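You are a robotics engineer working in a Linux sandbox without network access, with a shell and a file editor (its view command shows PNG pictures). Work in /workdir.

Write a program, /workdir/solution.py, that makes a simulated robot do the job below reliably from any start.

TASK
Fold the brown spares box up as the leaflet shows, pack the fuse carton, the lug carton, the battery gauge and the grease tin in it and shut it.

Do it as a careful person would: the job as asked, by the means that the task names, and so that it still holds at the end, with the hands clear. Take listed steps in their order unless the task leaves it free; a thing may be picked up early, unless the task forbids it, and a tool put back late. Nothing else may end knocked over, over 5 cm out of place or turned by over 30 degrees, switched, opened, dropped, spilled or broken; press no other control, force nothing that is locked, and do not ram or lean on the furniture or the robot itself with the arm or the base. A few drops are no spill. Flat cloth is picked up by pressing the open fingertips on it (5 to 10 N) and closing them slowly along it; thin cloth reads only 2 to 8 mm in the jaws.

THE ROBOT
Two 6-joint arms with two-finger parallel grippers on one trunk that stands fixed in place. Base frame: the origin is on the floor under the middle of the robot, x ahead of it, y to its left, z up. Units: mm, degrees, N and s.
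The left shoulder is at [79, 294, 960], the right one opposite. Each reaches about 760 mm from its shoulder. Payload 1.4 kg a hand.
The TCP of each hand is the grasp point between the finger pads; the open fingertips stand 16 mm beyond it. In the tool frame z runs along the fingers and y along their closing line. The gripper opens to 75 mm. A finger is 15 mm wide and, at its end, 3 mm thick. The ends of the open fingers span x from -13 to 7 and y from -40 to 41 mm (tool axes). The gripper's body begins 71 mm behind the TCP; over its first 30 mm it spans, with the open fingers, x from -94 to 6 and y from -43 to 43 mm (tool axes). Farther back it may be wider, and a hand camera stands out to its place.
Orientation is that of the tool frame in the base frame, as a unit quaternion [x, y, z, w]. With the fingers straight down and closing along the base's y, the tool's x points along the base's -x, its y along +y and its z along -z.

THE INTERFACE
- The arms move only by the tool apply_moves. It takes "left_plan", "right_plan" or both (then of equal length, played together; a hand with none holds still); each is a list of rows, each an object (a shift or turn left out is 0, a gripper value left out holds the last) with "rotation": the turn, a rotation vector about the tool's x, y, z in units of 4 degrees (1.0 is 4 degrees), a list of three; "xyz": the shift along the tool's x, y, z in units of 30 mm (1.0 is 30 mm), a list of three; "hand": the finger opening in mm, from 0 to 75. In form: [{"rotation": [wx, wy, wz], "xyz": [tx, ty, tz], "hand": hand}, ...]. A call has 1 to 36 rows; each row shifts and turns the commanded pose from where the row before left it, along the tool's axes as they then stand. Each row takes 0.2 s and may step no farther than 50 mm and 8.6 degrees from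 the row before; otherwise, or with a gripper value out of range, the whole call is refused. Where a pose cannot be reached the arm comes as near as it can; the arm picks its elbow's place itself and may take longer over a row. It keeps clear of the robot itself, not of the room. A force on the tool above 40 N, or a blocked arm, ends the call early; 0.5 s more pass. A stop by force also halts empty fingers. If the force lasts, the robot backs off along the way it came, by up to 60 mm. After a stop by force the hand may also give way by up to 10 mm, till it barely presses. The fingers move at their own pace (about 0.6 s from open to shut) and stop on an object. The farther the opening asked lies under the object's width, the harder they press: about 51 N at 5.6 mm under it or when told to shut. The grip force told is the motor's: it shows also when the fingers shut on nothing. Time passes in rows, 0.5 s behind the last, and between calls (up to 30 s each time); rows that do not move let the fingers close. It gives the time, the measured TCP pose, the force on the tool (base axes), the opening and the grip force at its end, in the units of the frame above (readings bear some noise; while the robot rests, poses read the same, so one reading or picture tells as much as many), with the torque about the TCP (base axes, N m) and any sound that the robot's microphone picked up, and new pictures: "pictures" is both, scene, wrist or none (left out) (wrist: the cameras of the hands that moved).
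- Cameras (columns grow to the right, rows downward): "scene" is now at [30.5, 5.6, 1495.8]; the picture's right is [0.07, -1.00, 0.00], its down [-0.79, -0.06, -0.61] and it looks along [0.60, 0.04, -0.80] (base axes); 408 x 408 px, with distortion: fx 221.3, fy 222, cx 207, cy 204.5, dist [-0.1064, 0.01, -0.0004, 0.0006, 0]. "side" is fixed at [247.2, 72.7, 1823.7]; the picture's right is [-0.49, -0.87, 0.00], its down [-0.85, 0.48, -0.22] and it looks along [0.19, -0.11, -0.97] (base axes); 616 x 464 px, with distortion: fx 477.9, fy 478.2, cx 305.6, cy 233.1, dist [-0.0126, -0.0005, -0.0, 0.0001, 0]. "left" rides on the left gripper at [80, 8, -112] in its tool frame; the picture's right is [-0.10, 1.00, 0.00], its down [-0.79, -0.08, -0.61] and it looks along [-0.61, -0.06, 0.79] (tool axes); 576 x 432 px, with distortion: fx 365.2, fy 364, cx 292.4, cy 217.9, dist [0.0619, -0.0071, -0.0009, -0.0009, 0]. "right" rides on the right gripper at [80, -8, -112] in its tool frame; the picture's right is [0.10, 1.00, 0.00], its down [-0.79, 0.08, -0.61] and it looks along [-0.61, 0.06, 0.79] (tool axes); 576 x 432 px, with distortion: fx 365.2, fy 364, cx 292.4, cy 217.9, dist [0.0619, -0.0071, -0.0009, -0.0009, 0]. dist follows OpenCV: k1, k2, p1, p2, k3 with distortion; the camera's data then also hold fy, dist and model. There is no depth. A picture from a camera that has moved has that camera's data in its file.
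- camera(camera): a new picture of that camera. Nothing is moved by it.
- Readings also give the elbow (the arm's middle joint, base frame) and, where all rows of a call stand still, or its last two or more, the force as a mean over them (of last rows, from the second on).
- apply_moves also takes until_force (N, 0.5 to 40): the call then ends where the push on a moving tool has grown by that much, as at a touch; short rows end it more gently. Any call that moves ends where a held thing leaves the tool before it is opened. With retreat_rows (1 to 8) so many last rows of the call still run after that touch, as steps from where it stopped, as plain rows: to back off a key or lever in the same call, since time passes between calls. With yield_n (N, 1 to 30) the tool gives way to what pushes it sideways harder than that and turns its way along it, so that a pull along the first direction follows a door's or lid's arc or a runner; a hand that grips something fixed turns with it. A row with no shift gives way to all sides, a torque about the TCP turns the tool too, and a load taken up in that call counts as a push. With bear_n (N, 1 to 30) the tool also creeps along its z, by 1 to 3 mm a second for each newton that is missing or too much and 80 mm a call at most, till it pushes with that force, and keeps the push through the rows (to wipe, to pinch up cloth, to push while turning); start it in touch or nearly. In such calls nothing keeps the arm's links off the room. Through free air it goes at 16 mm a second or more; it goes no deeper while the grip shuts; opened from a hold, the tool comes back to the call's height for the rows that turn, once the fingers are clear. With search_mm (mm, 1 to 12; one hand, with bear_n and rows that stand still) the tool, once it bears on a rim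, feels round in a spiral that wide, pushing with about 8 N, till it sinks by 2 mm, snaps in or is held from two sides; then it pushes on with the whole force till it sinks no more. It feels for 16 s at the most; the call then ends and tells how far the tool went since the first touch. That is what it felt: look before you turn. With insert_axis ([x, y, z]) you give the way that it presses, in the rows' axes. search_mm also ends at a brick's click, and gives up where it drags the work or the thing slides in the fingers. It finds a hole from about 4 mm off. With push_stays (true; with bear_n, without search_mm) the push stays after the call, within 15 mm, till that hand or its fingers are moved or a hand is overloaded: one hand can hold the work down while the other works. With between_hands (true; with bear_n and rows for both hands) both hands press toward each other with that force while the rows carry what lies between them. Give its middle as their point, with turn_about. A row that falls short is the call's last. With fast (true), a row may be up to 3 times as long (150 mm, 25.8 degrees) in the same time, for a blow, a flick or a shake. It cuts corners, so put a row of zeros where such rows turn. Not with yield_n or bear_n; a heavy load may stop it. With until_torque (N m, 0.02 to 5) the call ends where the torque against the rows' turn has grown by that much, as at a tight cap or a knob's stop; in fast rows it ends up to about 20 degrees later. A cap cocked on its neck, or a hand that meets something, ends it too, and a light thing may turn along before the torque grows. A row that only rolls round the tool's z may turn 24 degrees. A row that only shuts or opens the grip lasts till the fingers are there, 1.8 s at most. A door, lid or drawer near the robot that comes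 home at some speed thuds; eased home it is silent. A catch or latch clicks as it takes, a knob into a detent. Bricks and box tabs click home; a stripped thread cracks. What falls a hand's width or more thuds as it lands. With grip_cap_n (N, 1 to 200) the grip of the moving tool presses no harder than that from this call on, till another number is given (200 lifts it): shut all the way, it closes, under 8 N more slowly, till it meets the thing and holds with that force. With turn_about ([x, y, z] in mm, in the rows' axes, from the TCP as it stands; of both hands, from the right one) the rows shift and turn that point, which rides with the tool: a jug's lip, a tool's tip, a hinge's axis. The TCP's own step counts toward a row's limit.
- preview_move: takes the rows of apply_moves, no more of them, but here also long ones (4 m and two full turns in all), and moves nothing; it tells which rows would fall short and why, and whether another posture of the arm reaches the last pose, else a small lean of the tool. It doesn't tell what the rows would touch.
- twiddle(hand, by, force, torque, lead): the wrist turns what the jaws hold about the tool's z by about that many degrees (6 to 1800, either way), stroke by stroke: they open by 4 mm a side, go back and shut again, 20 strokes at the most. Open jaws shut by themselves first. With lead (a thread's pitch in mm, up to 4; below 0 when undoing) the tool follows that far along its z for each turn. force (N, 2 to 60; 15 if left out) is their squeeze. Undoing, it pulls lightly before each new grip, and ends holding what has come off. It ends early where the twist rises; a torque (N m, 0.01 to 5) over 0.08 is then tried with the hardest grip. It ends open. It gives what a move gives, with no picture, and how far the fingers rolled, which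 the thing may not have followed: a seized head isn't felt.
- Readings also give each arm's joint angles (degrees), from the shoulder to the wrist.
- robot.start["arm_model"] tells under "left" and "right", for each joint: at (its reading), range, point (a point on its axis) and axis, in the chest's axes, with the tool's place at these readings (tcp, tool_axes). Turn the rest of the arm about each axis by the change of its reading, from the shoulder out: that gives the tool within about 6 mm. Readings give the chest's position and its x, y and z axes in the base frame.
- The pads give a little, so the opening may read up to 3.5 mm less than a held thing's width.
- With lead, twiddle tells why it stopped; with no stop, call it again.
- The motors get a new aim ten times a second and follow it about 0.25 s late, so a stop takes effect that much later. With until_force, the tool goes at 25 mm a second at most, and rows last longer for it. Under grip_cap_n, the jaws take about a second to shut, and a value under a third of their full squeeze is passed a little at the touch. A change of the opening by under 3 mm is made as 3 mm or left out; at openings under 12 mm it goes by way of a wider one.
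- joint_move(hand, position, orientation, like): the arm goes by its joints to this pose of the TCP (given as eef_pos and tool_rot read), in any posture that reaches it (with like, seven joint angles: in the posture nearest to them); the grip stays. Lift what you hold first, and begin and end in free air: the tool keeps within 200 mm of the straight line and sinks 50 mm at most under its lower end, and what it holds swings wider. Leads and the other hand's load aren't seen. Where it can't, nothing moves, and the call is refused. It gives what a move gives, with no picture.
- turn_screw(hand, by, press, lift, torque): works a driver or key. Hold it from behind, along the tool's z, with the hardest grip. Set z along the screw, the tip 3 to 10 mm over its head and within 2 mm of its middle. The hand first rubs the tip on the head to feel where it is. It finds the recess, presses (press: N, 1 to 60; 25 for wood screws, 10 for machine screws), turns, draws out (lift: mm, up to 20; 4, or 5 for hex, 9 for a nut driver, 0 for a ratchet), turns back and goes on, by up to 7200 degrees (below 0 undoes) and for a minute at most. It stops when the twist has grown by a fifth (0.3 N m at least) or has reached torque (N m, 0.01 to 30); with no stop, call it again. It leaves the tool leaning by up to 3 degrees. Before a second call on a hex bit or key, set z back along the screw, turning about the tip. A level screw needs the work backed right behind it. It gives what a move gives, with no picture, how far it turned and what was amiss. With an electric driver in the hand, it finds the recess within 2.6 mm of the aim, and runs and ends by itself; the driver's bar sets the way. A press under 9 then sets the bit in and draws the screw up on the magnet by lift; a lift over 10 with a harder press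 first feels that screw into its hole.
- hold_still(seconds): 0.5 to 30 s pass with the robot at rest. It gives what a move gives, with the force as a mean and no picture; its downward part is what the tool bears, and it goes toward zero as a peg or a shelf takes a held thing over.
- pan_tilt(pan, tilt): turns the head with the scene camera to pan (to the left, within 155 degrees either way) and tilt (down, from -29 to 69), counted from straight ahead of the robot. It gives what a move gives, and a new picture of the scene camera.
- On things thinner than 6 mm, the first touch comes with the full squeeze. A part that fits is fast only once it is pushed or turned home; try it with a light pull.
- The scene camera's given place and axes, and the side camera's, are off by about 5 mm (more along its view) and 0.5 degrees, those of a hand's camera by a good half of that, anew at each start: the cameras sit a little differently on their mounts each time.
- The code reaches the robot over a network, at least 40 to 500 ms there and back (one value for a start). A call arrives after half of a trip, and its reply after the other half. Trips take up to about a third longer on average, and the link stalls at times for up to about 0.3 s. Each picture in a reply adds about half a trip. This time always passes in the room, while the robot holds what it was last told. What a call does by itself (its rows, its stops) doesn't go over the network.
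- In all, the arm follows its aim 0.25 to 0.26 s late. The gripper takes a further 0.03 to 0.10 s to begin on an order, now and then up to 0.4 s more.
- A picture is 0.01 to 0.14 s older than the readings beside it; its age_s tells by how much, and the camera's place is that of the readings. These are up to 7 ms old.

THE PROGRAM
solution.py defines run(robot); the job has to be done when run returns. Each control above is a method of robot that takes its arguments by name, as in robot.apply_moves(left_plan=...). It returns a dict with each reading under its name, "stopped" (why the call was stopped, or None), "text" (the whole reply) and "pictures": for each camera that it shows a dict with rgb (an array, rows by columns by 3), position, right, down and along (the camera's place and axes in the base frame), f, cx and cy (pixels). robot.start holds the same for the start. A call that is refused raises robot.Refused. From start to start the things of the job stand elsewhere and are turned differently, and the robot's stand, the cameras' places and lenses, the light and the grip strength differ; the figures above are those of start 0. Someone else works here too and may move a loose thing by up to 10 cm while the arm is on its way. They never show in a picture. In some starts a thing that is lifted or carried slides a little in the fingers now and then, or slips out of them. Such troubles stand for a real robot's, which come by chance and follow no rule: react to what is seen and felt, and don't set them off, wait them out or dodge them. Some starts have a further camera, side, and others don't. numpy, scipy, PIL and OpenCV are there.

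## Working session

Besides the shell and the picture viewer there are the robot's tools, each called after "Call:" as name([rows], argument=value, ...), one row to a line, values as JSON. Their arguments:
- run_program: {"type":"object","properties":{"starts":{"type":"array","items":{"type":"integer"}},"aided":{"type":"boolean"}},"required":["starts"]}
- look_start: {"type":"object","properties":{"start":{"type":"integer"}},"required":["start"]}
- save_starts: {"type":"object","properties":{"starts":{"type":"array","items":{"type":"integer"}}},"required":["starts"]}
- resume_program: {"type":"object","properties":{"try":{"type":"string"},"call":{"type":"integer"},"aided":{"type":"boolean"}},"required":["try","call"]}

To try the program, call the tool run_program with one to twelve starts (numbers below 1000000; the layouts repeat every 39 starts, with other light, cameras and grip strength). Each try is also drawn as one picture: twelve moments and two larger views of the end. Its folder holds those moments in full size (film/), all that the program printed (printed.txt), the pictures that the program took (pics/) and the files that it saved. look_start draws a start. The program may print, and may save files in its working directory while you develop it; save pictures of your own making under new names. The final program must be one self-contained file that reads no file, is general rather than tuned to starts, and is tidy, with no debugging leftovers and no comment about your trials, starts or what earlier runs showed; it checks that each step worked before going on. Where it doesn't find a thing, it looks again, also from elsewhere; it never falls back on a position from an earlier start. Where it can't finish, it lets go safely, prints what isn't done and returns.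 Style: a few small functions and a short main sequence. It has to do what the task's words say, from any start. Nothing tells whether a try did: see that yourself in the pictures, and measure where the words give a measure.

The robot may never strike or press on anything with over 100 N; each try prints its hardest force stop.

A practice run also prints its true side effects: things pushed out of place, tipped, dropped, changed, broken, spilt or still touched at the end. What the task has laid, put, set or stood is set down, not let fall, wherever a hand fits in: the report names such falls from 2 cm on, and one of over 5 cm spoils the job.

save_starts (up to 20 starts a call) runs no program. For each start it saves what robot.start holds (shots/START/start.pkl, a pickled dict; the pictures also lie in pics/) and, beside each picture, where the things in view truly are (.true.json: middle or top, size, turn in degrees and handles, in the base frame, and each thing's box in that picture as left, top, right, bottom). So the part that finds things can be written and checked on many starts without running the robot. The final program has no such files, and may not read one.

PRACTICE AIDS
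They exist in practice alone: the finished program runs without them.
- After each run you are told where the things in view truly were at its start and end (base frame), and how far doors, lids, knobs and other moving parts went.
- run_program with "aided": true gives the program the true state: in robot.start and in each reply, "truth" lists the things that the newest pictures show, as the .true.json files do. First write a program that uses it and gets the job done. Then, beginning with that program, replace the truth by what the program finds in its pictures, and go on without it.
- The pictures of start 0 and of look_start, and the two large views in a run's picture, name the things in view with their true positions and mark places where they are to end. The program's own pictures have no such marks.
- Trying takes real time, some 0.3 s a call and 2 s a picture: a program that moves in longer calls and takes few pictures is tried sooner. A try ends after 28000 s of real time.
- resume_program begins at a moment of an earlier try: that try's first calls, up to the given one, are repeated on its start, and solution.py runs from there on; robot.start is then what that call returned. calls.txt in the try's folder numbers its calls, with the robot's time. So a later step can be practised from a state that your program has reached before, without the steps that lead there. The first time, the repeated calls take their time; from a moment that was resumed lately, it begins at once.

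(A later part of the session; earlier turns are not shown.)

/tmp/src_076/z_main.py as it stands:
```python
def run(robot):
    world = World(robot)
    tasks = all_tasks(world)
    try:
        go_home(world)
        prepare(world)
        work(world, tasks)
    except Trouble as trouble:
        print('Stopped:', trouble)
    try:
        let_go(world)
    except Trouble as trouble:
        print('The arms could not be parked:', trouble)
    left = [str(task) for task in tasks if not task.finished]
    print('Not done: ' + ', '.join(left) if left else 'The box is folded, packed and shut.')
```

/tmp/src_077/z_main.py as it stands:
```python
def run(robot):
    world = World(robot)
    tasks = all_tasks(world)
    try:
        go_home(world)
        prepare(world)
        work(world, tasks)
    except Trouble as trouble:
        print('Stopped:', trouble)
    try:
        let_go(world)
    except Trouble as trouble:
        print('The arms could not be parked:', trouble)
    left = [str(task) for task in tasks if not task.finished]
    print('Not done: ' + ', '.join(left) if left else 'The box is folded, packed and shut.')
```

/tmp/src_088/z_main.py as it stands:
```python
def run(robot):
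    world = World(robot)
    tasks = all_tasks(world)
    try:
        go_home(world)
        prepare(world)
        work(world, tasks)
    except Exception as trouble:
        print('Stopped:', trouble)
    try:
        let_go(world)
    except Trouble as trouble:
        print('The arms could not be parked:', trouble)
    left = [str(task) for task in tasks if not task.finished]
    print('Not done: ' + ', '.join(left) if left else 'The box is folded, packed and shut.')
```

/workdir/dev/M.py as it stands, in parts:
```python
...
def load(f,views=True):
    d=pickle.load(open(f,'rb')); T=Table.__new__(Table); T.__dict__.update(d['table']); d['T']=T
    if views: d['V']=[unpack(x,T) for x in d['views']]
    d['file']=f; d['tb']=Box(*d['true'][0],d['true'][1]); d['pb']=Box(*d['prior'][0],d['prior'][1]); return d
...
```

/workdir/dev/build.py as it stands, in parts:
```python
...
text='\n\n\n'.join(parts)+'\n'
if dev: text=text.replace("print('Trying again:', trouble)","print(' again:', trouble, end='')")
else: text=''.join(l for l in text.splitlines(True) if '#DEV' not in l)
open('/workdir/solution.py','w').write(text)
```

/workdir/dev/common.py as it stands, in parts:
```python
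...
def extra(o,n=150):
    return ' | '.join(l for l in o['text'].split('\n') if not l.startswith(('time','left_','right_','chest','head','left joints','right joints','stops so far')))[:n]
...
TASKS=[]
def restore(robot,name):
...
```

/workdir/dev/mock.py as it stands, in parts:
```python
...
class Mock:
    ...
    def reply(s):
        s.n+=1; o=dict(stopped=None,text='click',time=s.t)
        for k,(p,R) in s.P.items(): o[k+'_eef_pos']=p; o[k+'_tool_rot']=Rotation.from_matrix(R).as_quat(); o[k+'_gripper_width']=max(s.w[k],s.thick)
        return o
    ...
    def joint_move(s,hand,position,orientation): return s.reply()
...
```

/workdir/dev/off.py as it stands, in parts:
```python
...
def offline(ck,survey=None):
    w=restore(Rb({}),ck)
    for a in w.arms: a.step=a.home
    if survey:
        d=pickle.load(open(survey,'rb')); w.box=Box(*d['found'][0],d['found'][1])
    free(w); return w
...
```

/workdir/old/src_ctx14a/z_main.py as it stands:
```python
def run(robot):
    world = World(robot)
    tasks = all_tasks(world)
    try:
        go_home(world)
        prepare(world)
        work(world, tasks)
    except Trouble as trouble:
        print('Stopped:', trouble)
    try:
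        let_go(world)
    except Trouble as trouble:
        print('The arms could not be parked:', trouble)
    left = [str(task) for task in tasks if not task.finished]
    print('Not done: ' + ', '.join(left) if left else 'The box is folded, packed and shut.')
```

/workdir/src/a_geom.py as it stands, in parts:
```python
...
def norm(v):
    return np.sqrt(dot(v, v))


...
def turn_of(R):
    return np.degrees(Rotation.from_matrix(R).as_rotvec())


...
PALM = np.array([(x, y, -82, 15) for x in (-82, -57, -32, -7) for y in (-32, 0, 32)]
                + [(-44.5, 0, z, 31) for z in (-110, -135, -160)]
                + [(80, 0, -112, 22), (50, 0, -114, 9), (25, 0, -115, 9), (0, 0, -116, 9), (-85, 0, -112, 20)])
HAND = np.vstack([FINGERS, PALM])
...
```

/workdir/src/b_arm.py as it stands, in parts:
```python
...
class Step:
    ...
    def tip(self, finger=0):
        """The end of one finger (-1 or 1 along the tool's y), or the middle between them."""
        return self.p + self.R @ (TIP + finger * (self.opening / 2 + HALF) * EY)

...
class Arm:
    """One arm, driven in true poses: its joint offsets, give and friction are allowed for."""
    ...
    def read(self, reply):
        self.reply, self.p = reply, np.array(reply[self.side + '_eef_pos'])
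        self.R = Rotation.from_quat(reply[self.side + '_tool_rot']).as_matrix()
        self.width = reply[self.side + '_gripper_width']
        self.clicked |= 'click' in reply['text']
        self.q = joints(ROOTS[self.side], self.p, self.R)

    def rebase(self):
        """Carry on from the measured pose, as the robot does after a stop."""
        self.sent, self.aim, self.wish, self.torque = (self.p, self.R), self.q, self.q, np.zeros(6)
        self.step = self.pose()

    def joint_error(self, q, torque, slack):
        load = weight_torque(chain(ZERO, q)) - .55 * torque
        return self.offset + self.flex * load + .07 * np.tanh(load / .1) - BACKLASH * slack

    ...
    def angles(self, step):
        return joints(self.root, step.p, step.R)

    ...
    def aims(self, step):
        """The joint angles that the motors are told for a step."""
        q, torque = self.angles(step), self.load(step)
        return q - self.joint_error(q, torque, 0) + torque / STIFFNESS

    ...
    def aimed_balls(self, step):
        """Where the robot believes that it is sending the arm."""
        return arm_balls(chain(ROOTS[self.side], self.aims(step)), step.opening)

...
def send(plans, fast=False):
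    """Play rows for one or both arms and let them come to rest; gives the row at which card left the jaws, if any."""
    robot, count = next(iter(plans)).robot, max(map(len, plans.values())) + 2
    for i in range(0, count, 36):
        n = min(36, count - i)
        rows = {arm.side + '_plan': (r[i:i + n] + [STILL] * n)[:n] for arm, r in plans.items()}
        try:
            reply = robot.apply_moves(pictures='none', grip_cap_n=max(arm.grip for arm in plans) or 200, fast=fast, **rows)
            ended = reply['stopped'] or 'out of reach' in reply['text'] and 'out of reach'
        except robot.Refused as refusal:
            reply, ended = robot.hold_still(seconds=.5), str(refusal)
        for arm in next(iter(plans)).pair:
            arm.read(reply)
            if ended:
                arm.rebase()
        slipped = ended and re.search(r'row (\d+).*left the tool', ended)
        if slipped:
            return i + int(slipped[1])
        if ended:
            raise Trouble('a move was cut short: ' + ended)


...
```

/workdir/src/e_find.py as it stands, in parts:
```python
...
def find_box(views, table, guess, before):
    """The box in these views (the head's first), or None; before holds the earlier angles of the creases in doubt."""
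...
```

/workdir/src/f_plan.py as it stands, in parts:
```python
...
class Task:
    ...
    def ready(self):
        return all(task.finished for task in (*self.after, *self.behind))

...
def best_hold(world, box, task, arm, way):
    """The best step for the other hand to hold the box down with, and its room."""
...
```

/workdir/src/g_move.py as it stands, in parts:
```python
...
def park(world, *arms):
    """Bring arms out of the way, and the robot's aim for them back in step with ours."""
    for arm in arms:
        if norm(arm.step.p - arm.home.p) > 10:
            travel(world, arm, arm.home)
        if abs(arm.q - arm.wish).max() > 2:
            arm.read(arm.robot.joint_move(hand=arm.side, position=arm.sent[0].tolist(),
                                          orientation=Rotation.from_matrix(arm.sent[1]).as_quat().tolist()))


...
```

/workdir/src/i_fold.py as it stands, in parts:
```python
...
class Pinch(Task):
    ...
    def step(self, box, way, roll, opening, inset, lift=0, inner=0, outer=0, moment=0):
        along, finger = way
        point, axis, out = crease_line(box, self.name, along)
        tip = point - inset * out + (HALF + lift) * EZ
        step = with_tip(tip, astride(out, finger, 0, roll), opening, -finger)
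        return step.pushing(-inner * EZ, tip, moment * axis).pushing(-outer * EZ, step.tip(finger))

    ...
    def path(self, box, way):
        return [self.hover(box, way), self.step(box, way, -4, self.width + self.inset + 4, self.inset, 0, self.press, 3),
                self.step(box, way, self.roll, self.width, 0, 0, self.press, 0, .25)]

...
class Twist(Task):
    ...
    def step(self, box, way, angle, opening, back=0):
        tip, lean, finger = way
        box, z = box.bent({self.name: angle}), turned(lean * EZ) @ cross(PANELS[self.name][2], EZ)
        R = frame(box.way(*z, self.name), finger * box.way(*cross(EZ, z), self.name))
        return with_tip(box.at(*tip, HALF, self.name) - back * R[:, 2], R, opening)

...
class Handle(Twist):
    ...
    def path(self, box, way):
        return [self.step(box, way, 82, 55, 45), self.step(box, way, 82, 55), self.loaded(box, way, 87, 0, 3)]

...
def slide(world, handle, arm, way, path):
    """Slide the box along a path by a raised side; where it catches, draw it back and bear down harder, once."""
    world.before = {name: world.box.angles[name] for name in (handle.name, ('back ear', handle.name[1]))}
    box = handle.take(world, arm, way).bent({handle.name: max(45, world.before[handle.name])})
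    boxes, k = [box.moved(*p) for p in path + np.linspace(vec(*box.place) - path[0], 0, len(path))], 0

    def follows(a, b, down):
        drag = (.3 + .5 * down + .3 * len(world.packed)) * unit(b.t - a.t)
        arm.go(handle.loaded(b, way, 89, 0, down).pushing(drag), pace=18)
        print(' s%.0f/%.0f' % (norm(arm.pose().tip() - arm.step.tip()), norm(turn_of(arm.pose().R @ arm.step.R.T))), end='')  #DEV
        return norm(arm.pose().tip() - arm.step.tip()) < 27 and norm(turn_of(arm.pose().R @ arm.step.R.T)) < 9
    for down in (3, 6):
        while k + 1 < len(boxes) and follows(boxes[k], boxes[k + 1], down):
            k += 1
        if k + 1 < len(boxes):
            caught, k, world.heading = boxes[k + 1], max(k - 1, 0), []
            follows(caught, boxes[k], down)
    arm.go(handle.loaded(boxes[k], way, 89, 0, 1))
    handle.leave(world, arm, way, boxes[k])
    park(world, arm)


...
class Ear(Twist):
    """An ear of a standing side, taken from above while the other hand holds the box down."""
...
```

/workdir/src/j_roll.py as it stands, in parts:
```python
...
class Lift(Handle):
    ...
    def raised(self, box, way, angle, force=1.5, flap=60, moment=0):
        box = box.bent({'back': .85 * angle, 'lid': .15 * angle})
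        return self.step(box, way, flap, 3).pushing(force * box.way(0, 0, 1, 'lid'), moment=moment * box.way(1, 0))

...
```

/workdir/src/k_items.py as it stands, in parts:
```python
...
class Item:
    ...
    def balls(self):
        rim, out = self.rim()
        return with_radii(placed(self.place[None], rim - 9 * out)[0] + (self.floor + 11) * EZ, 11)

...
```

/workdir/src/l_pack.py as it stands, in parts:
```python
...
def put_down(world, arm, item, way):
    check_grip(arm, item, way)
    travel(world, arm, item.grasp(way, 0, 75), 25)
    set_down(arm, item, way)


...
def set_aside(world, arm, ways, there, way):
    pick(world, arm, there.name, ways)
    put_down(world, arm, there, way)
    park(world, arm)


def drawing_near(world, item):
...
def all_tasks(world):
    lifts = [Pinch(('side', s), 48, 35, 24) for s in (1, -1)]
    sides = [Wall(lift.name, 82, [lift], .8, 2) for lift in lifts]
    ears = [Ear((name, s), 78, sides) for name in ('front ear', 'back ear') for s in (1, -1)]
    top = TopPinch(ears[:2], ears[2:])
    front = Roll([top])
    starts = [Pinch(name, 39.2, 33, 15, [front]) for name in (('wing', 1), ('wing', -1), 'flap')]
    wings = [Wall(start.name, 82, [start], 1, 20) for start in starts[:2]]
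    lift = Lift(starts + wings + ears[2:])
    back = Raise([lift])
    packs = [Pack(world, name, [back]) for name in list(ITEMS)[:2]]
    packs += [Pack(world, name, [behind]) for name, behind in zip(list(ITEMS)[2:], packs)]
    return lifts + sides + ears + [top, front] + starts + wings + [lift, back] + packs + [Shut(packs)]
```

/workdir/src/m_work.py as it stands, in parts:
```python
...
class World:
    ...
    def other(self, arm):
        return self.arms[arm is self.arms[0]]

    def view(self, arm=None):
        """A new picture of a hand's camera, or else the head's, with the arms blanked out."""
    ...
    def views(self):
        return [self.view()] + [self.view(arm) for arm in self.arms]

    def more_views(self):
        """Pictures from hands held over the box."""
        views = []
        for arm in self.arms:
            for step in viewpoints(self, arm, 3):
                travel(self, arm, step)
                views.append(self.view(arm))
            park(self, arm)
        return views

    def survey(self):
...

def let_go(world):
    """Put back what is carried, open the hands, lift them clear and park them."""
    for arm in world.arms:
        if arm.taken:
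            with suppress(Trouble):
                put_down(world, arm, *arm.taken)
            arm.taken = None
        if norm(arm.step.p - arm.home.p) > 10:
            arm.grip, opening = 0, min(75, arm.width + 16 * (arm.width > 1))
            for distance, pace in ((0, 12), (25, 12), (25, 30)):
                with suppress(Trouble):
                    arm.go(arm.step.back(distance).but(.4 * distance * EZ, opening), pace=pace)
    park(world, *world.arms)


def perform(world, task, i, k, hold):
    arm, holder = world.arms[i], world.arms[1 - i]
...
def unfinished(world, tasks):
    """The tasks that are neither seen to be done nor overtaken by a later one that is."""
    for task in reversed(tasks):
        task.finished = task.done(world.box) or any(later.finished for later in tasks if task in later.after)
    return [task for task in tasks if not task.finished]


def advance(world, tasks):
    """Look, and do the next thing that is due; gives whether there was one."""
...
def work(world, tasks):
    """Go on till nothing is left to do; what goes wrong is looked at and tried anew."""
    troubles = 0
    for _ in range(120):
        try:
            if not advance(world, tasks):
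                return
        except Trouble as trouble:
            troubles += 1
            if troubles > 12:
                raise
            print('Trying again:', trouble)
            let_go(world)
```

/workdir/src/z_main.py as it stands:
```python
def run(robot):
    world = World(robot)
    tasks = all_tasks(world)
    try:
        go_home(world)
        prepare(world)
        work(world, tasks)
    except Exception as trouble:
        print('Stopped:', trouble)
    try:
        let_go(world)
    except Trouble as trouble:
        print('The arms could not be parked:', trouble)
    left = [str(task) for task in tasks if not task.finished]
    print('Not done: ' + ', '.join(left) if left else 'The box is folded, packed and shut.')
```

```bash
cd /workdir/dev; cat > d62.py <<'E'
exec(open('M.py').read())
import glob
fs=sorted(glob.glob('../runs/09[0-2]_start*/look_*.pkl')+glob.glob('../runs/08[5-9]_start*/look_*.pkl'))[int(sys.argv[1])::2]
for f in fs:
    d=pickle.load(open(f,'rb'))
    if d['kind']!='survey' or not d['doing'].startswith('SLIDE'): continue
    e=[n for n in d['before'] if n[0]=='back ear' and d['before'][n]>45]
    if not e: continue
    d=load(f); e=e[0]; t0=time.time(); b=find_box(d['V'][:3],d['T'],d['pb'],{**d['before'],e:40})
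    print(f[8:],'true %.0f old %.0f new'%(d['true'][1][e],d['found'][1][e]),b and round(b.angles[e]),'%.1fs'%(time.time()-t0))
E
export OMP_NUM_THREADS=1; python3 d62.py 0 > /tmp/a0 & python3 d62.py 1 > /tmp/a1; wait; cat /tmp/a0 /tmp/a1
```

```text
088_start47/look_0624.pkl true 87 old 82 new 82 1.5s
092_start57/look_0514.pkl true 85 old 85 new 85 1.5s
092_start57/look_0574.pkl true 85 old 90 new 89 1.5s
092_start58/look_0434.pkl true 85 old 85 new 85 1.6s
092_start60/look_0451.pkl true 85 old 89 new 88 1.5s
092_start62/look_0308.pkl true 84 old 86 new 86 1.6s
092_start62/look_0554.pkl true 84 old 86 new 86 1.6s
092_start62/look_0584.pkl true 84 old 85 new 85 1.6s
092_start63/look_0345.pkl true 85 old 87 new 87 1.7s
092_start63/look_0585.pkl true 85 old 95 new 95 1.5s
092_start64/look_0333.pkl true 85 old 82 new 82 1.5s
092_start65/look_0489.pkl true 84 old 87 new 85 1.4s
092_start65/look_0518.pkl true 85 old 86 new 85 1.5s
092_start66/look_0295.pkl true 85 old 87 new 86 1.5s
092_start66/look_0426.pkl true 85 old 87 new 86 1.5s
092_start67/look_0344.pkl true 87 old 87 new 87 1.5s
092_start67/look_0609.pkl true 84 old 78 new 78 1.5s
092_start72/look_0557.pkl true 85 old 88 new 88 1.5s
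092_start72/look_0603.pkl true 85 old 90 new 89 1.5s
092_start74/look_0394.pkl true 85 old 90 new 90 1.5s
092_start74/look_0409.pkl true 85 old 88 new 88 1.5s
092_start74/look_0572.pkl true 60 old 70 new 70 1.5s
092_start74/look_0645.pkl true 85 old 82 new 82 1.6s
092_start74/look_0839.pkl true 90 old 88 new 86 1.5s
092_start58/look_0624.pkl true 76 old 76 new 76 1.5s
092_start60/look_0369.pkl true 85 old 86 new 85 1.5s
092_start60/look_0644.pkl true 84 old 88 new 88 1.5s
092_start60/look_0679.pkl true 32 old 88 new 32 1.4s
092_start62/look_0269.pkl true 84 old 86 new 85 1.5s
092_start63/look_0383.pkl true 85 old 90 new 89 1.4s
092_start64/look_0561.pkl true 85 old 87 new 87 1.5s
092_start64/look_0620.pkl true 85 old 83 new 83 1.5s
092_start66/look_0571.pkl true 85 old 91 new 91 1.5s
092_start66/look_0650.pkl true 85 old 85 new 85 1.6s
092_start67/look_0663.pkl true 87 old 87 new 87 1.6s
092_start74/look_0358.pkl true 85 old 65 new 65 1.6s
092_start74/look_0446.pkl true 85 old 87 new 87 1.7s
092_start74/look_0711.pkl true 85 old 83 new 83 1.6s
```

```bash
cd /workdir && python3 - <<'E'
import sys; sys.path.insert(0,'/workdir/dev'); from ed import *
sub('i_fold.py','''    world.before = {name: world.box.angles[name] for name in (handle.name, ('back ear', handle.name[1]))}
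''','''    ear = 'back ear', handle.name[1]
    world.before = {handle.name: world.box.angles[handle.name], ear: min(world.box.angles[ear], 40)}
''')
sub('l_pack.py','''[Ear((name, s), 78, sides) for name in ('front ear', 'back ear') for s in (1, -1)]''','''[Ear((name, s), goal, sides) for name, goal in (('front ear', 78), ('back ear', 82)) for s in (1, -1)]''')
sub('l_pack.py','''    put_down(world, arm, there, way)
    park(world, arm)
''','''    put_down(world, arm, there, way)
    world.items[there.name] = there
    park(world, arm)
''')
sub('m_work.py','''                views.append(self.view(arm))
            park(self, arm)
''','''                views.append(self.view(arm))
            views.insert(0, self.view())
            park(self, arm)
''')
E
cat src/k_items.py src/h_cal.py; cd dev; cat > d63.py <<'E'
exec(open('off.py').read())
for ck,T,i,wy,hp in (('092s63_698',Lift,1,(0,287,45,-1),(45,30)),('092s74_645',Ear,1,(122,112,-90,1),(0,170))):
    w=offline(ck); box=w.box; P=unfinished(w,TASKS); t=[t for t in P if isinstance(t,T) and t.ready()][0]
    way=[x for _,x in t.ways if norm(np.hstack(x)-wy)<2][0]; arm=w.arms[i]; h,room=best_hold(w,box,t,arm,way); o=w.other(arm)
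    print(ck,'hold',((h.tip()-box.t)@box.R).round(),room, 'q',o.angles(h).round(),o.aims(h).round())
    steps=[t.raised(box,way,a) for a in range(6,67,6)] if T is Lift else [t.step(box,way,a,3) for a in range(60,154,10)]
    for s in steps:
        out=[]
        for A,B in ((arm.aimed_balls(s),o.aimed_balls(h)),(arm.balls(s),o.balls(h))):
            D=norm(A[:,None,:3]-B[None,:,:3])-A[:,None,3]-B[None,:,3]; a,b=np.unravel_index(D.argmin(),D.shape); out.append('%.0f (%d,%d)'%(D.min(),a-len(HAND),b-len(HAND)))
        print(out,arm.aims(s).round())
print(len(HAND),len(PALM))
E
OMP_NUM_THREADS=1 python3 d63.py; sed -n 695,715p ../runs/092_start63/calls.txt | cut -c1-250
```

```text
# ---------------------------------------------------------------- the items
# name: length, width and height; its place in the box (x, y, yaw)

ITEMS = {'fuse carton': ((70, 45, 18), (-38, 33, 90)), 'lug carton': ((65, 48, 20), (38, 35, 90)),
         'battery gauge': ((58, 42, 20), (-35, -29, 0)), 'grease tin': ((50, 50, 19), (37, -27, 90))}


def likeness(view, name, pixel):
    """From -3 to 3: how much each pixel has an item's colour; lettering is filled in."""
    red, green, blue = np.moveaxis(view.rgb / (view.rgb.sum(2, keepdims=True) + 30), 2, 0)
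    lime = 2 * green - red - blue - .045
    like = {'fuse carton': (red - green - .17) / .11, 'grease tin': least(lime / .04, (red - green - .015) / .025),
            'lug carton': least(lime / .05, (green - red + .01) / .03),
            'battery gauge': np.log((62 + 33 * (1.5 - abs(red - blue) / .04).clip(0, 1)) / (view.rgb.max(2) + 4)) / .35}[name]
    like, letters = (like + 0 * view.brown).clip(-3, 3).astype(np.float32), np.ones((int(3 / pixel) + 5 | 1,) * 2)
    return np.maximum(like, cv2.morphologyEx(np.nan_to_num(like, nan=-3), cv2.MORPH_CLOSE, letters))


class Item:
    """A thing to pack, and where it lies."""

    def __init__(self, name, x, y, yaw, floor=TABLE):
        self.name, self.floor, self.size = name, floor, vec(*ITEMS[name][0])
        self.x, self.y, self.yaw = self.place = vec(x, y, yaw)
        self.round = self.size[0] == self.size[1]

    def rim(self):
        """Points round the item's outline, and the way out at each."""
        if self.round:
            out = turned(np.arange(0, 360, 10)[:, None] * EZ)[..., 0]
            return out * self.size[0] / 2, out
        out = np.repeat([EX, EY, -EX, -EY], 9, axis=0)
        return (out + cross(EZ, out) * np.tile(np.linspace(-.85, .85, 9), 4)[:, None]) * self.size / 2, out

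    def balls(self):
        rim, out = self.rim()
        return with_radii(placed(self.place[None], rim - 9 * out)[0] + (self.floor + 11) * EZ, 11)

    def fitted(self, view, reach, turn=90):
        """The item where its outline best fits a picture, within a reach of this place, and how well (0 to 1)."""
        pixel, turn = norm(view.t - (self.x, self.y, self.floor)) / view.f[0], 0 if self.round else turn
        like, (rim, out), best = likeness(view, self.name, pixel), self.rim(), self.place
        for part in (1, .3, .1, .03):
            steps = np.linspace(-part, part, 13 if part == 1 else 7)
            tried = best + np.array(list(itertools.product(reach * steps, reach * steps, np.unique(turn * steps))))
            P, n = placed(tried, rim) + self.floor * EZ, placed(tried, out, True)
            P[..., 2] += self.size[2] * (dot(view.t - P, n) < 0)
            d = max(pixel, reach * part / 6, 1)
            inner, near_in, near_out, outer = (sample(like, view.pixels(P + k * d * n)) for k in (-1.3, -.5, .5, 1.3))
            fit = least(inner + .7, (inner - outer) / 1.3, .8).clip(-.3) + .2 * (near_in - near_out).clip(-1, 1)
            score = np.nan_to_num(fit, nan=.3).mean(1)
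            best = tried[score.argmax()]
        return Item(self.name, *best, self.floor), score.max()

    def width(self, turn):
        return self.size[int(turn % 180 == 0)]

    def turns(self, width=None):
        """The hand's turns against the item at which the jaws can take it, or take it across this width."""
        return [turn for turn in range(0, 360, 30 if self.round else 90)
                if self.width(turn) < 66 and width in (None, self.width(turn))]

    def grasp(self, way, spare=0, up=0):
        """The hand about the item: turned against it, tilted about the closing line, and wider by spare."""
        turn, tilt = way
        R = turned((self.yaw + turn) * EZ) @ turned(tilt * EY) @ DOWN
        contact = vec(self.x, self.y, self.floor + 11.5 + 4 * abs(sind(tilt)) + up)
        return Step(contact - R @ vec(-1, 0, 9), R, min(75, self.width(turn) + spare))

    def hover(self, way):
        return self.grasp(way, 40, 20).back(55)


def spot_item(view, name, allowed):
    """The best place for an item anywhere on these cells of the table, and how well it fits there."""
    like = likeness(view, name, (view.t[2] - TABLE) / view.f[0])
    like = np.nan_to_num(sample(like, view.pixels(GRID + 14 * EZ)) + .3).clip(0, 1)
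    like = cv2.morphologyEx(like, cv2.MORPH_CLOSE, np.ones((7, 7)))
    score, found = (2 * cv2.blur(like, (11, 11)) - 1.5 * cv2.blur(like, (27, 27))) * allowed, []
    for _ in range(5):
        i, j = np.unravel_index(score.argmax(), score.shape)
        found.append(Item(name, *GRID[i, j, :2], 0).fitted(view, 18))
        score[max(i - 12, 0):i + 13, max(j - 12, 0):j + 13] = 0
    return max(found, key=lambda option: option[1])


def find_item(views, table, name, last):
    """An item where it was last seen, or else anywhere in these views; None if it is not seen."""
    options = itertools.chain((last.fitted(view, 12, 30) for view in views[:1] if last),
                              (spot_item(view, name, table.before_leaflet(GRID)) for view in views))
    return next((item for item, fit in options if fit > .66), None)
# ---------------------------------------------------------------- calibration on the flat blank

def viewpoints(world, arm, count, tries=5000):
    """Varied poses from which the hand's camera sees much of the blank's outline."""
    rng, box, P = np.random.default_rng(0), world.box, world.box.edges()[0][world.box.contours(ROOTS['left'])[0]][::2]
    R = turned(turned(rng.uniform(0, 360, (tries, 1)) * EZ)[..., 0] * rng.uniform(0, 42, (tries, 1))) @ DOWN
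    R = R @ turned(rng.uniform(0, 360, (tries, 1)) * EZ)
    p = box.t + rng.uniform((-170, -210, 80), (170, 330, 160), (tries, 3)) @ box.R.T
    steps = Step(p, R, np.full(tries, 75.), 0 * p, 0 * p)
    steps = steps[arm_room(world, arm, steps) > 22]
    Y = (P - (steps.p + steps.R @ arm.camera[1])[:, None]) @ steps.R @ arm.camera[0]
    seen = (abs(Y[..., 0]) < .72 * Y[..., 2]) & (abs(Y[..., 1] + .3 * Y[..., 2]) < .25 * Y[..., 2]) & (Y[..., 2] < 380)
    balls, other = arm.balls(steps, HAND_OUTLINE), world.other(arm)
    free = ((balls[..., 2] - balls[..., 3]).min(-1) > TABLE + 55) & (gap(balls, other.balls(other.step)) > 70)
    free &= box.gap(balls) > 50
    found = [k for k in np.nonzero(free & (seen.sum(1) > 35))[0] if np.linalg.eigvalsh(np.cov(P[seen[k], :2].T))[0] > 400]
    if len(found) < count:
        raise Trouble('the blank is out of reach')
    steps, merit = steps[found], seen[found].sum(1) / 5
    q = arm.angles(steps) * vec(2, 2, 2, 1, 1, .6)
    far, chosen = norm(q[:, None] - q), [merit.argmax()]
    while len(chosen) < count:
        chosen.append(np.argmax(far[chosen].min(0) + merit))
    order = [chosen.pop(0)]
    while chosen:
        order.append(chosen.pop(np.argmin(far[order[-1], chosen])))
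    return [steps[k] for k in order]


def sighting(view, box, rough):
    """A view's true pose, found from the flat blank, with its weight matrix; None if too little fits."""
    view.place()
    if rough:
        rough_match(view, box)
    fit = fit_box([view], box, (0, 0), (15, 5), reaches=(14, 10, 6, 4, 3, 3))
    spread = fit.doubt[3:, 3:] + np.diag(np.repeat((.6, .15), 3) ** 2)
    return (view, view.R, view.t, np.linalg.cholesky(np.linalg.inv(spread)).T) if fit.support > 55 else None


def adjust(arm, sightings, tips=None):
    """Fit an arm's joint offsets, give, camera mount and root to the sightings; gives the median misfit."""
    spread = np.r_[.7, 1, 1, 3, 3, 3, 0, .03, .05, .1, .1, 0, 3, 3, 3, .4, .4, .4, 12, 8, 5]

    def misfit(x):
        arm.offset, flex, arm.mount, shift = np.split(x * spread, (6, 12, 18))
        arm.flex, arm.root, r = FLEX + flex, ROOTS[arm.side] + shift, [x]
        for view, R, t, W in sightings:
            Q, p = view.modelled()
            r.append(W @ np.r_[p - t, turn_of(Q @ R.T)])
        if tips is not None:
            r.append((sightings[0][0].tip_pixels() - tips).ravel() / 1.2)
        return np.concatenate(r)
    x = least_squares(misfit, np.zeros(len(spread)), loss='soft_l1', f_scale=2, max_nfev=15).x
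    return np.median(abs(misfit(x)[len(x):])) if sightings else np.inf


def calibrate(world, arm):
    """Learn where an arm truly is from its camera's views of the flat blank."""
    box, views, sightings, lags = world.box, [], [], []
    for step in viewpoints(world, arm, 12):
        try:
            travel(world, arm, step)
        except Trouble:
            continue
        views.append(HandView(arm))
        lags.append(arm.q - arm.wish + arm.droop)
        arm.droop = np.mean(lags, axis=0)
        sightings += filter(None, [sighting(views[-1], box, rough=True)])
        adjust(arm, sightings)
        arm.step = Step(*chain(arm.root, arm.aim + arm.joint_error(arm.aim, 0, 0))[:2], 75)
    park(world, arm)
    for rough in (True, False):
        sightings = list(filter(None, (sighting(view, box, rough) for view in views)))
        misfit = adjust(arm, sightings, fingertips(views) if sightings else None)
    return misfit if len(sightings) > 5 else np.inf
092s63_698 hold [45. 30.  3.] 6.796370858383725 q [-19.  68.  54.  31. -12. -27.] [-20.  72.  55.  37.  -8. -26.]
['52 (-40,-5)', '88 (2,8)'] [ 60.  39. 111. -18. -14. -21.]
['47 (-40,-5)', '73 (2,8)'] [ 58.  35. 110. -11.  -8. -19.]
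['40 (-20,7)', '66 (-20,7)'] [ 54.  33. 107.  -5.  -2. -17.]
['34 (-20,6)', '56 (-20,6)'] [ 51.  31. 104.   1.   4. -15.]
['28 (-27,6)', '47 (-20,6)'] [ 47.  31.  99.   7.  11. -13.]
['27 (-48,6)', '40 (-27,6)'] [ 44.  32.  94.  13.  18. -12.]
['33 (-48,6)', '37 (-48,6)'] [ 40.  33.  88.  20.  24. -11.]
['46 (-32,5)', '42 (-27,5)'] [ 37.  36.  80.  27.  31. -10.]
['48 (-58,5)', '45 (-48,5)'] [33. 41. 72. 34. 37. -9.]
['47 (-60,5)', '54 (-27,4)'] [30. 46. 61. 42. 43. -9.]
['47 (-41,4)', '60 (-53,4)'] [27. 54. 46. 53. 48. -9.]
092s74_645 hold [ -0. 170.   3.] 5.318816859920034 q [-65.  70.  55.  33.  40.  -2.] [-65.  75.  56.  35.  32.  -2.]
['44 (-39,-9)', '14 (-17,-9)'] [30. 41. 97. 45.  5. 77.]
['53 (-39,-9)', '24 (-14,-9)'] [31. 43. 92. 47.  5. 67.]
['48 (-5,6)', '36 (-11,-9)'] [32. 46. 88. 49.  5. 58.]
['43 (-5,6)', '43 (-11,-9)'] [33. 48. 83. 51.  5. 49.]
['39 (-5,6)', '47 (7,5)'] [35. 50. 79. 53.  5. 41.]
['37 (-5,6)', '44 (7,5)'] [36. 52. 75. 54.  5. 32.]
['34 (-5,5)', '39 (7,6)'] [38. 54. 72. 56.  5. 24.]
['31 (-5,5)', '34 (7,6)'] [40. 55. 70. 57.  5. 16.]
['29 (-5,5)', '29 (7,6)'] [41. 55. 69. 58.  5.  8.]
['29 (-5,5)', '25 (7,6)'] [43. 56. 68. 58.  5. -1.]
62 20
695 1904.2 s apply_moves
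696 1904.7 s camera
697 1905.3 s camera
698 1905.9 s camera
699 1912.7 s apply_moves
700 1913.1 s camera
701 1915.6 s apply_moves
702 1918.3 s apply_moves
703 1923.9 s apply_moves
704 1924.3 s camera
705 1927.1 s apply_moves
706 1929.9 s apply_moves
707 1932.1 s apply_moves
708 1936.1 s apply_moves
709 1937.7 s apply_moves
710 1939.6 s apply_moves
711 1941.3 s apply_moves
712 1942.9 s apply_moves
713 1944.8 s apply_moves
714 1946.5 s apply_moves
715 1951.9 s apply_moves
```

```bash
cd /workdir && cat dev/t32.py dev/t33.py; cat dev/build.py; python3 - <<'E'
import sys; sys.path.insert(0,'/workdir/dev'); from ed import *
sub('b_arm.py','''    def joint_error(self, q, torque, slack):''','''    def aim_at(self, p, R):
        """Tell the robot a pose outright, so that its aim and ours are in step."""
        with suppress(self.robot.Refused):
            self.read(self.robot.joint_move(hand=self.side, position=p.tolist(), like=self.reply[self.side + '_joint angles'],
                                            orientation=Rotation.from_matrix(R).as_quat().tolist()))

    def joint_error(self, q, torque, slack):''')
sub('b_arm.py','''            if ended:
                arm.rebase()
''','''            if ended:
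                arm.rebase()
                if not reply['stopped']:
                    arm.aim_at(*arm.sent)
''')
sub('g_move.py','''            arm.read(arm.robot.joint_move(hand=arm.side, position=arm.sent[0].tolist(),
                                          orientation=Rotation.from_matrix(arm.sent[1]).as_quat().tolist()))
''','''            arm.aim_at(*arm.sent)
''')
sub('m_work.py','''    park(world, *world.arms)


def perform''','''    with suppress(Trouble):
        park(world, *world.arms)
    park(world, *world.arms[::-1])


def perform''')
sub('m_work.py','''        try:
            if not advance(world, tasks):''','''        try:
            let_go(world)
            if not advance(world, tasks):''')
sub('m_work.py','''            print('Trying again:', trouble)
            let_go(world)
''','''            print('Trying again:', trouble)
''')
E
python3 -c "
import pickle; d=pickle.load(open('/workdir/dev/ck/092s63_698.pkl','rb')); print({k:v for k,v in d[0][0]['reply'].items() if k not in('truth',)})"
```

```text
CK={50:'077s50_375',52:'077s52_336',46:'077s46_348',59:'077s59_401',40:'077s40_331',43:'077s43_511',44:'077s44_429',20:'076s20_473',0:'076s0_417'}
def trial(robot):
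    w=restore(robot,CK[int(os.getcwd().split('start')[1])]); count=[0]
    def limited(world,move,f=note):
        f(world,move); assert isinstance(move.args[1],Roll) and len(move.args[1].tried)<1
    globals()['note']=limited; w.auto=False
    work(w,TASKS)
CK={47:('087s47_516',4)}
def trial(robot):
    name,n=CK[int(os.getcwd().split('start')[1])]
    w=restore(robot,os.environ.get('CKN','087s47_546')); count=[0]; w.before={('back ear',-1):89}
    def limited(world,move,f=note):
        f(world,move); count[0]+=1; assert count[0]<=n+1
    globals()['note']=limited; w.auto=False
    work(w,TASKS)
import glob,sys
parts=[open(f).read().strip('\n') for f in sorted(glob.glob('/workdir/src/[a-y]_*.py'))]
dev=len(sys.argv)>1
parts+=[open(f).read().strip('\n') for f in (['/workdir/dev/common.py',sys.argv[1]] if dev else ['/workdir/src/z_main.py'])]
text='\n\n\n'.join(parts)+'\n'
if dev: text=text.replace("print('Trying again:', trouble)","print(' again:', trouble, end='')")
else: text=''.join(l for l in text.splitlines(True) if '#DEV' not in l)
open('/workdir/solution.py','w').write(text)
{'stopped': None, 'text': "time: 1904.2\nleft_eef_pos: [338.3, 388.6, 1035.8]\nleft_tool_rot: [0.327, 0.915, -0.12, 0.204]\nleft_force: [0.9, -0.8, -1.7]\nleft_mean force: [0.46, -0.75, -1.45]\nleft_ft_torque: [0.01, -0.03, 0.05]\nleft_gripper_width: 74.2\nleft_gripper_force: 0.2\nleft_joint angles: [-25.3, 2.6, 0.0, 89.0, 81.0, 63.6, -62.9]\nleft_elbow: [89.1, 314.1, 1224.1]\nright_eef_pos: [349.3, -374.9, 1035.1]\nright_tool_rot: [-0.338, 0.908, 0.135, 0.207]\nright_force: [-0.2, 0.3, 0.6]\nright_mean force: [-0.18, 0.12, 0.12]\nright_ft_torque: [-0.04, -0.03, 0.0]\nright_gripper_width: 75.1\nright_gripper_force: 0.1\nright_joint angles: [-22.8, 4.0, 0.0, 87.9, 80.7, 62.2, -61.9]\nright_elbow: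 [96.0, -315.0, 1223.0]\nleft joints allow a turn about the tool's z of: [50.0, -190.0]\nchest position: [0.1, 0.0, 959.8]\nchest axes: [[1.0, 0.0, 0.0], [0.0, 1.0, 0.0], [0.0, 0.0, 1.0]]\nhead pan, tilt: [7.5, 48.5]", 'time': 1904.2, 'left_eef_pos': [338.3, 388.6, 1035.8], 'left_tool_rot': [0.327, 0.915, -0.12, 0.204], 'left_force': [0.9, -0.8, -1.7], 'left_mean force': [0.46, -0.75, -1.45], 'left_ft_torque': [0.01, -0.03, 0.05], 'left_gripper_width': 74.2, 'left_gripper_force': 0.2, 'left_joint angles': [-25.3, 2.6, 0.0, 89.0, 81.0, 63.6, -62.9], 'left_elbow': [89.1, 314.1, 1224.1], 'right_eef_pos': [349.3, -374.9, 1035.1], 'right_tool_rot': [-0.338, 0.908, 0.135, 0.207], 'right_force': [-0.2, 0.3, 0.6], 'right_mean force': [-0.18, 0.12, 0.12], 'right_ft_torque': [-0.04, -0.03, 0.0], 'right_gripper_width': 75.1, 'right_gripper_force': 0.1, 'right_joint angles': [-22.8, 4.0, 0.0, 87.9, 80.7, 62.2, -61.9], 'right_elbow': [96.0, -315.0, 1223.0], "left joints allow a turn about the tool's z of": [50.0, -190.0], 'chest position': [0.1, 0.0, 959.8], 'chest axes': [[1.0, 0.0, 0.0], [0.0, 1.0, 0.0], [0.0, 0.0, 1.0]], 'head pan, tilt': [7.5, 48.5]}
```

```bash
cd /workdir && cat > dev/t35.py <<'E'
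def trial(robot):
    w=restore(robot,'092s63_698'); count=[0]; w.auto=False
    def aim_at(s,p,R,f=Arm.aim_at):
        print('\nAIM',s.side,extra(s.reply,400)); t=s.reply['time']; f(s,p,R); print(' ->',s.reply['time']-t,s.p-p,turn_of(s.R@R.T),extra(s.reply,400))
    Arm.aim_at=aim_at
    def limited(world,move,f=note):
        f(world,move); count[0]+=1; assert count[0]<=3
    globals()['note']=limited
    P=unfinished(w,TASKS); t=[t for t in P if isinstance(t,Lift)][0]; t.tried=()
    k=[k for k,(_,x) in enumerate(t.ways) if norm(np.hstack(x)-(0,287,45,-1))<2][0]
    h,room=best_hold(w,w.box,t,w.arms[1],t.ways[k][1])
    try: perform(w,t,1,k,h)
    except Trouble as e: print('TROUBLE',e)
    work(w,TASKS)
E
python3 dev/build.py dev/t35.py
```

```text
(no output)
```

Call:
resume_program(try="092_start63", call=698, aided=true)

```text
start 63: the program ran to its end; ended at 2130 s after 80 calls; force stops 0; side effects: none; picture: runs/093_start63/film.png
truly, at the start (base frame, mm): brown spares box middle [506.0, 231.0, 741.0], turned 175.0 degrees; fuse carton middle [415.0, 484.0, 749.0], turned 38.0 degrees; brown spares box inside top [506.0, 230.0, 743.0], turned 175.0 degrees; lug carton middle [534.0, 491.0, 750.0], turned -22.0 degrees; battery gauge middle [454.0, -149.0, 750.0], turned -156.0 degrees; grease tin middle [498.0, -251.0, 749.0], turned 164.0 degrees; brown spares box right front ear middle [395.0, 343.0, 741.0], turned to -0.0 degrees (shut 90.0, open 0.0); brown spares box right side middle [386.0, 241.0, 741.0], turned to 0.0 degrees (shut 90.0, open 0.0); brown spares box front wall middle [514.0, 332.0, 741.0], turned to -0.0 degrees (shut 90.0, open 0.0); brown spares box wall top middle [517.0, 359.0, 741.0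], turned to -0.0 degrees (shut 90.0, open 0.0); brown spares box inner wall middle [519.0, 386.0, 741.0], turned to 0.0 degrees (shut 90.0, open 0.0); brown spares box right back ear middle [378.0, 141.0, 741.0], turned to 0.0 degrees (shut 90.0, open 0.0); brown spares box back wall middle [498.0, 131.0, 741.0], turned to -0.0 degrees (shut 90.0, open 0.0); brown spares box right lid wing middle [380.0, 42.0, 741.0], turned to 0.0 degrees (shut 90.0, open 0.0); brown spares box left front ear middle [635.0, 324.0, 741.0], turned to -0.0 degrees (shut 90.0, open 0.0); brown spares box left side middle [627.0, 222.0, 741.0], turned to 0.0 degrees (shut 90.0, open 0.0)
truly, at the end (base frame, mm): brown spares box middle [432.0, 26.0, 741.0], turned 18.0 degrees; fuse carton middle [415.0, 484.0, 749.0], turned 38.0 degrees; brown spares box inside top [432.0, 28.0, 743.0], turned 18.0 degrees; lug carton middle [534.0, 491.0, 750.0], turned -22.0 degrees; battery gauge middle [395.0, -348.0, 750.0], turned 180.0 degrees; grease tin middle [493.0, -347.0, 749.0], turned 105.0 degrees; brown spares box lid flap middle [359.0, 250.0, 855.0], turned to 48.8 degrees (shut 90.0, open 0.0); brown spares box right lid wing middle [466.0, 217.0, 806.0], turned to 93.9 degrees (shut 90.0, open 0.0); brown spares box lid middle [377.0, 197.0, 790.0], turned to 36.1 degrees (shut 90.0, open 0.0); brown spares box left lid wing middle [292.0, 160.0, 806.0], turned to 91.0 degrees (shut 90.0, open 0.0); brown spares box back wall middle [401.0, 122.0, 743.0], turned to 3.5 degrees (shut 90.0, open 0.0); brown spares box right back ear middle [476.0, 120.0, 766.0], turned to 85.1 degrees (shut 90.0, open 0.0); brown spares box left back ear middle [343.0, 77.0, 765.0], turned to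 85.0 degrees (shut 90.0, open 0.0); brown spares box left front ear middle [392.0, -64.0, 765.0], turned to 89.6 degrees (shut 90.0, open 0.0); brown spares box wall top middle [455.0, -43.0, 790.0], turned to 80.1 degrees (shut 90.0, open 0.0); brown spares box front wall middle [456.0, -47.0, 766.0], turned to 89.5 degrees (shut 90.0, open 0.0)
truly, parts that move: brown spares box right front ear turns from 90 (shut) to 0 (open) degrees: -0 at the start, -49.5 to 154.7 on the way, 89.9 at the end; brown spares box right side turns from 90 (shut) to 0 (open) degrees: 0 at the start, 0 to 154 on the way, 88.7 at the end; brown spares box front wall turns from 90 (shut) to 0 (open) degrees: -0 at the start, -0.3 to 90.6 on the way, 89.5 at the end; brown spares box wall top turns from 90 (shut) to 0 (open) degrees: -0 at the start, -0 to 98.3 on the way, 80.1 at the end; brown spares box inner wall turns from 90 (shut) to 0 (open) degrees: 0 at the start, -1.2 to 116.8 on the way, 98.9 at the end; brown spares box right back ear turns from 90 (shut) to 0 (open) degrees: 0 at the start, -50 to 154 on the way, 85.1 at the end; brown spares box back wall turns from 90 (shut) to 0 (open) degrees: -0 at the start, -3.2 to 19.3 on the way, 3.5 at the end; brown spares box right lid wing turns from 90 (shut) to 0 (open) degrees: 0 at the start, 0 to 157.9 on the way, 93.9 at the end
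```

```bash
cd /workdir; grep -v '^$' runs/093_start63/printed.txt | cut -c1-700
```

```text
 L-1,1 L1,2 !!708 right hand out of reach, : row 15 (row 15: the arm would meet the other arm; short by 7.0 mm and 2.0 degrees)
AIM left right hand out of reach, approached as far as the arm can: row 15 (row 15: the arm would meet the other arm; short by 7.0 mm and 2.0 degrees)
 -> 1.2000000000000455 [ 2.1 -1.8  3.2] [-0.7 -0.3 -0.1] 
AIM right right hand out of reach, approached as far as the arm can: row 15 (row 15: the arm would meet the other arm; short by 7.0 mm and 2.0 degrees)
 -> 2.400000000000091 [-0.3 -0.5 -0.1] [-0.2 -0.1  0. ] 
TROUBLE a move was cut short: out of reach
 [613,-6,64 iw=99 wt=80 fw=90 rfe=90 lfe=90 rbe=85 lbe=85 rs=90 ls=91 flap=47 rw=94 lw=91] {e-3,6,-1 rbe=95 rs=96 flap=54 rw=101}
721 t1959 DO raising the lid r [-30 287  45  -1] [-0. 30.  3.] L-3,3 L-1,3 !!732 the left forearm leant on something, up to 5 N !!733 the left forearm leant on something, up to 6 N [rbe=74 lid=24 flap=42] {rbe=95 rs=96 bw=11 lid=16 rw=102}
741 t2023 SLIDE l 1 [422.  36. 378.] L-2,2 s21/3 s20/3 s20/3 s21/4 s20/3 s20/3 s22/4 s22/4 s23/4 [432,26,18 rbe=78 bw=4 lid=22] {e0,5,1 rs=95 bw=11 lid=16 rw=102}
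762 t2076 DO raising the back wall l [0 1 0] [ -0. -10.   3.] L0,2 L2,3 [rbe=85 lid=36 flap=49] {rs=95 bw=28 lid=6 rw=104}
778 t2127 DO raising the back wall l [  0   1 -15] [  0. -10.   3.]Traceback (most recent call last):
  File "solution.py", line 2391, in run
    try: trial(Counted(robot))
         ~~~~~^^^^^^^^^^^^^^^^
  File "solution.py", line 2415, in trial
    work(w,TASKS)
    ~~~~^^^^^^^^^
  File "solution.py", line 2241, in work
    if not advance(world, tasks):
           ~~~~~~~^^^^^^^^^^^^^^
  File "solution.py", line 2230, in advance
    note(world, move)  #DEV
    ~~~~^^^^^^^^^^^^^
  File "solution.py", line 2408, in limited
    f(world,move); count[0]+=1; assert count[0]<=3
                                       ^^^^^^^^^^^
AssertionError
```

```bash
cd /workdir && ls runs/093_start63/pics | head -60 | tr '\n' ' '; ls runs/093_start63/film; cat runs/093_start63/calls.txt | tail -62 | head -30 | tr '\n' ';'
```

```text
760_right.json 760_right.png 762_left.json 762_left.png 766_right.json 766_right.png 782_scene.json 782_scene.png 783_left.json 783_left.png 784_right.json 784_right.png 786_left.json 786_left.png 790_right.json 790_right.png 802_scene.json 802_scene.png 803_left.json 803_left.png 804_right.json 804_right.png 806_left.json 806_left.png 823_scene.json 823_scene.png 824_left.json 824_left.png 825_right.json 825_right.png 827_right.json 827_right.png 831_left.json 831_left.png 839_scene.json 839_scene.png 840_left.json 840_left.png 841_right.json 841_right.png 00_0s.png
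01_64s.png
02_130s.png
03_234s.png
04_371s.png
05_586s.png
06_822s.png
07_1076s.png
08_1330s.png
09_1656s.png
10_1960s.png
11_2130s.png
717 1953.5 s apply_moves;718 1959.2 s apply_moves;719 1959.7 s camera;720 1960.3 s camera;721 1960.9 s camera;722 1969.5 s apply_moves;723 1969.9 s camera;724 1972.3 s apply_moves;725 1975.0 s apply_moves;726 1980.4 s apply_moves;727 1980.8 s camera;728 1983.5 s apply_moves;729 1986.0 s apply_moves;730 1988.2 s apply_moves;731 1996.5 s apply_moves;732 1998.6 s apply_moves;733 2003.5 s apply_moves;734 2005.9 s apply_moves;735 2008.0 s apply_moves;736 2013.2 s apply_moves;737 2016.5 s apply_moves;738 2022.8 s apply_moves;739 2023.2 s camera;740 2023.9 s camera;741 2024.5 s camera;742 2042.2 s apply_moves;743 2042.9 s camera;744 2045.5 s apply_moves;745 2048.0 s apply_moves;746 2050.1 s apply_moves;
```

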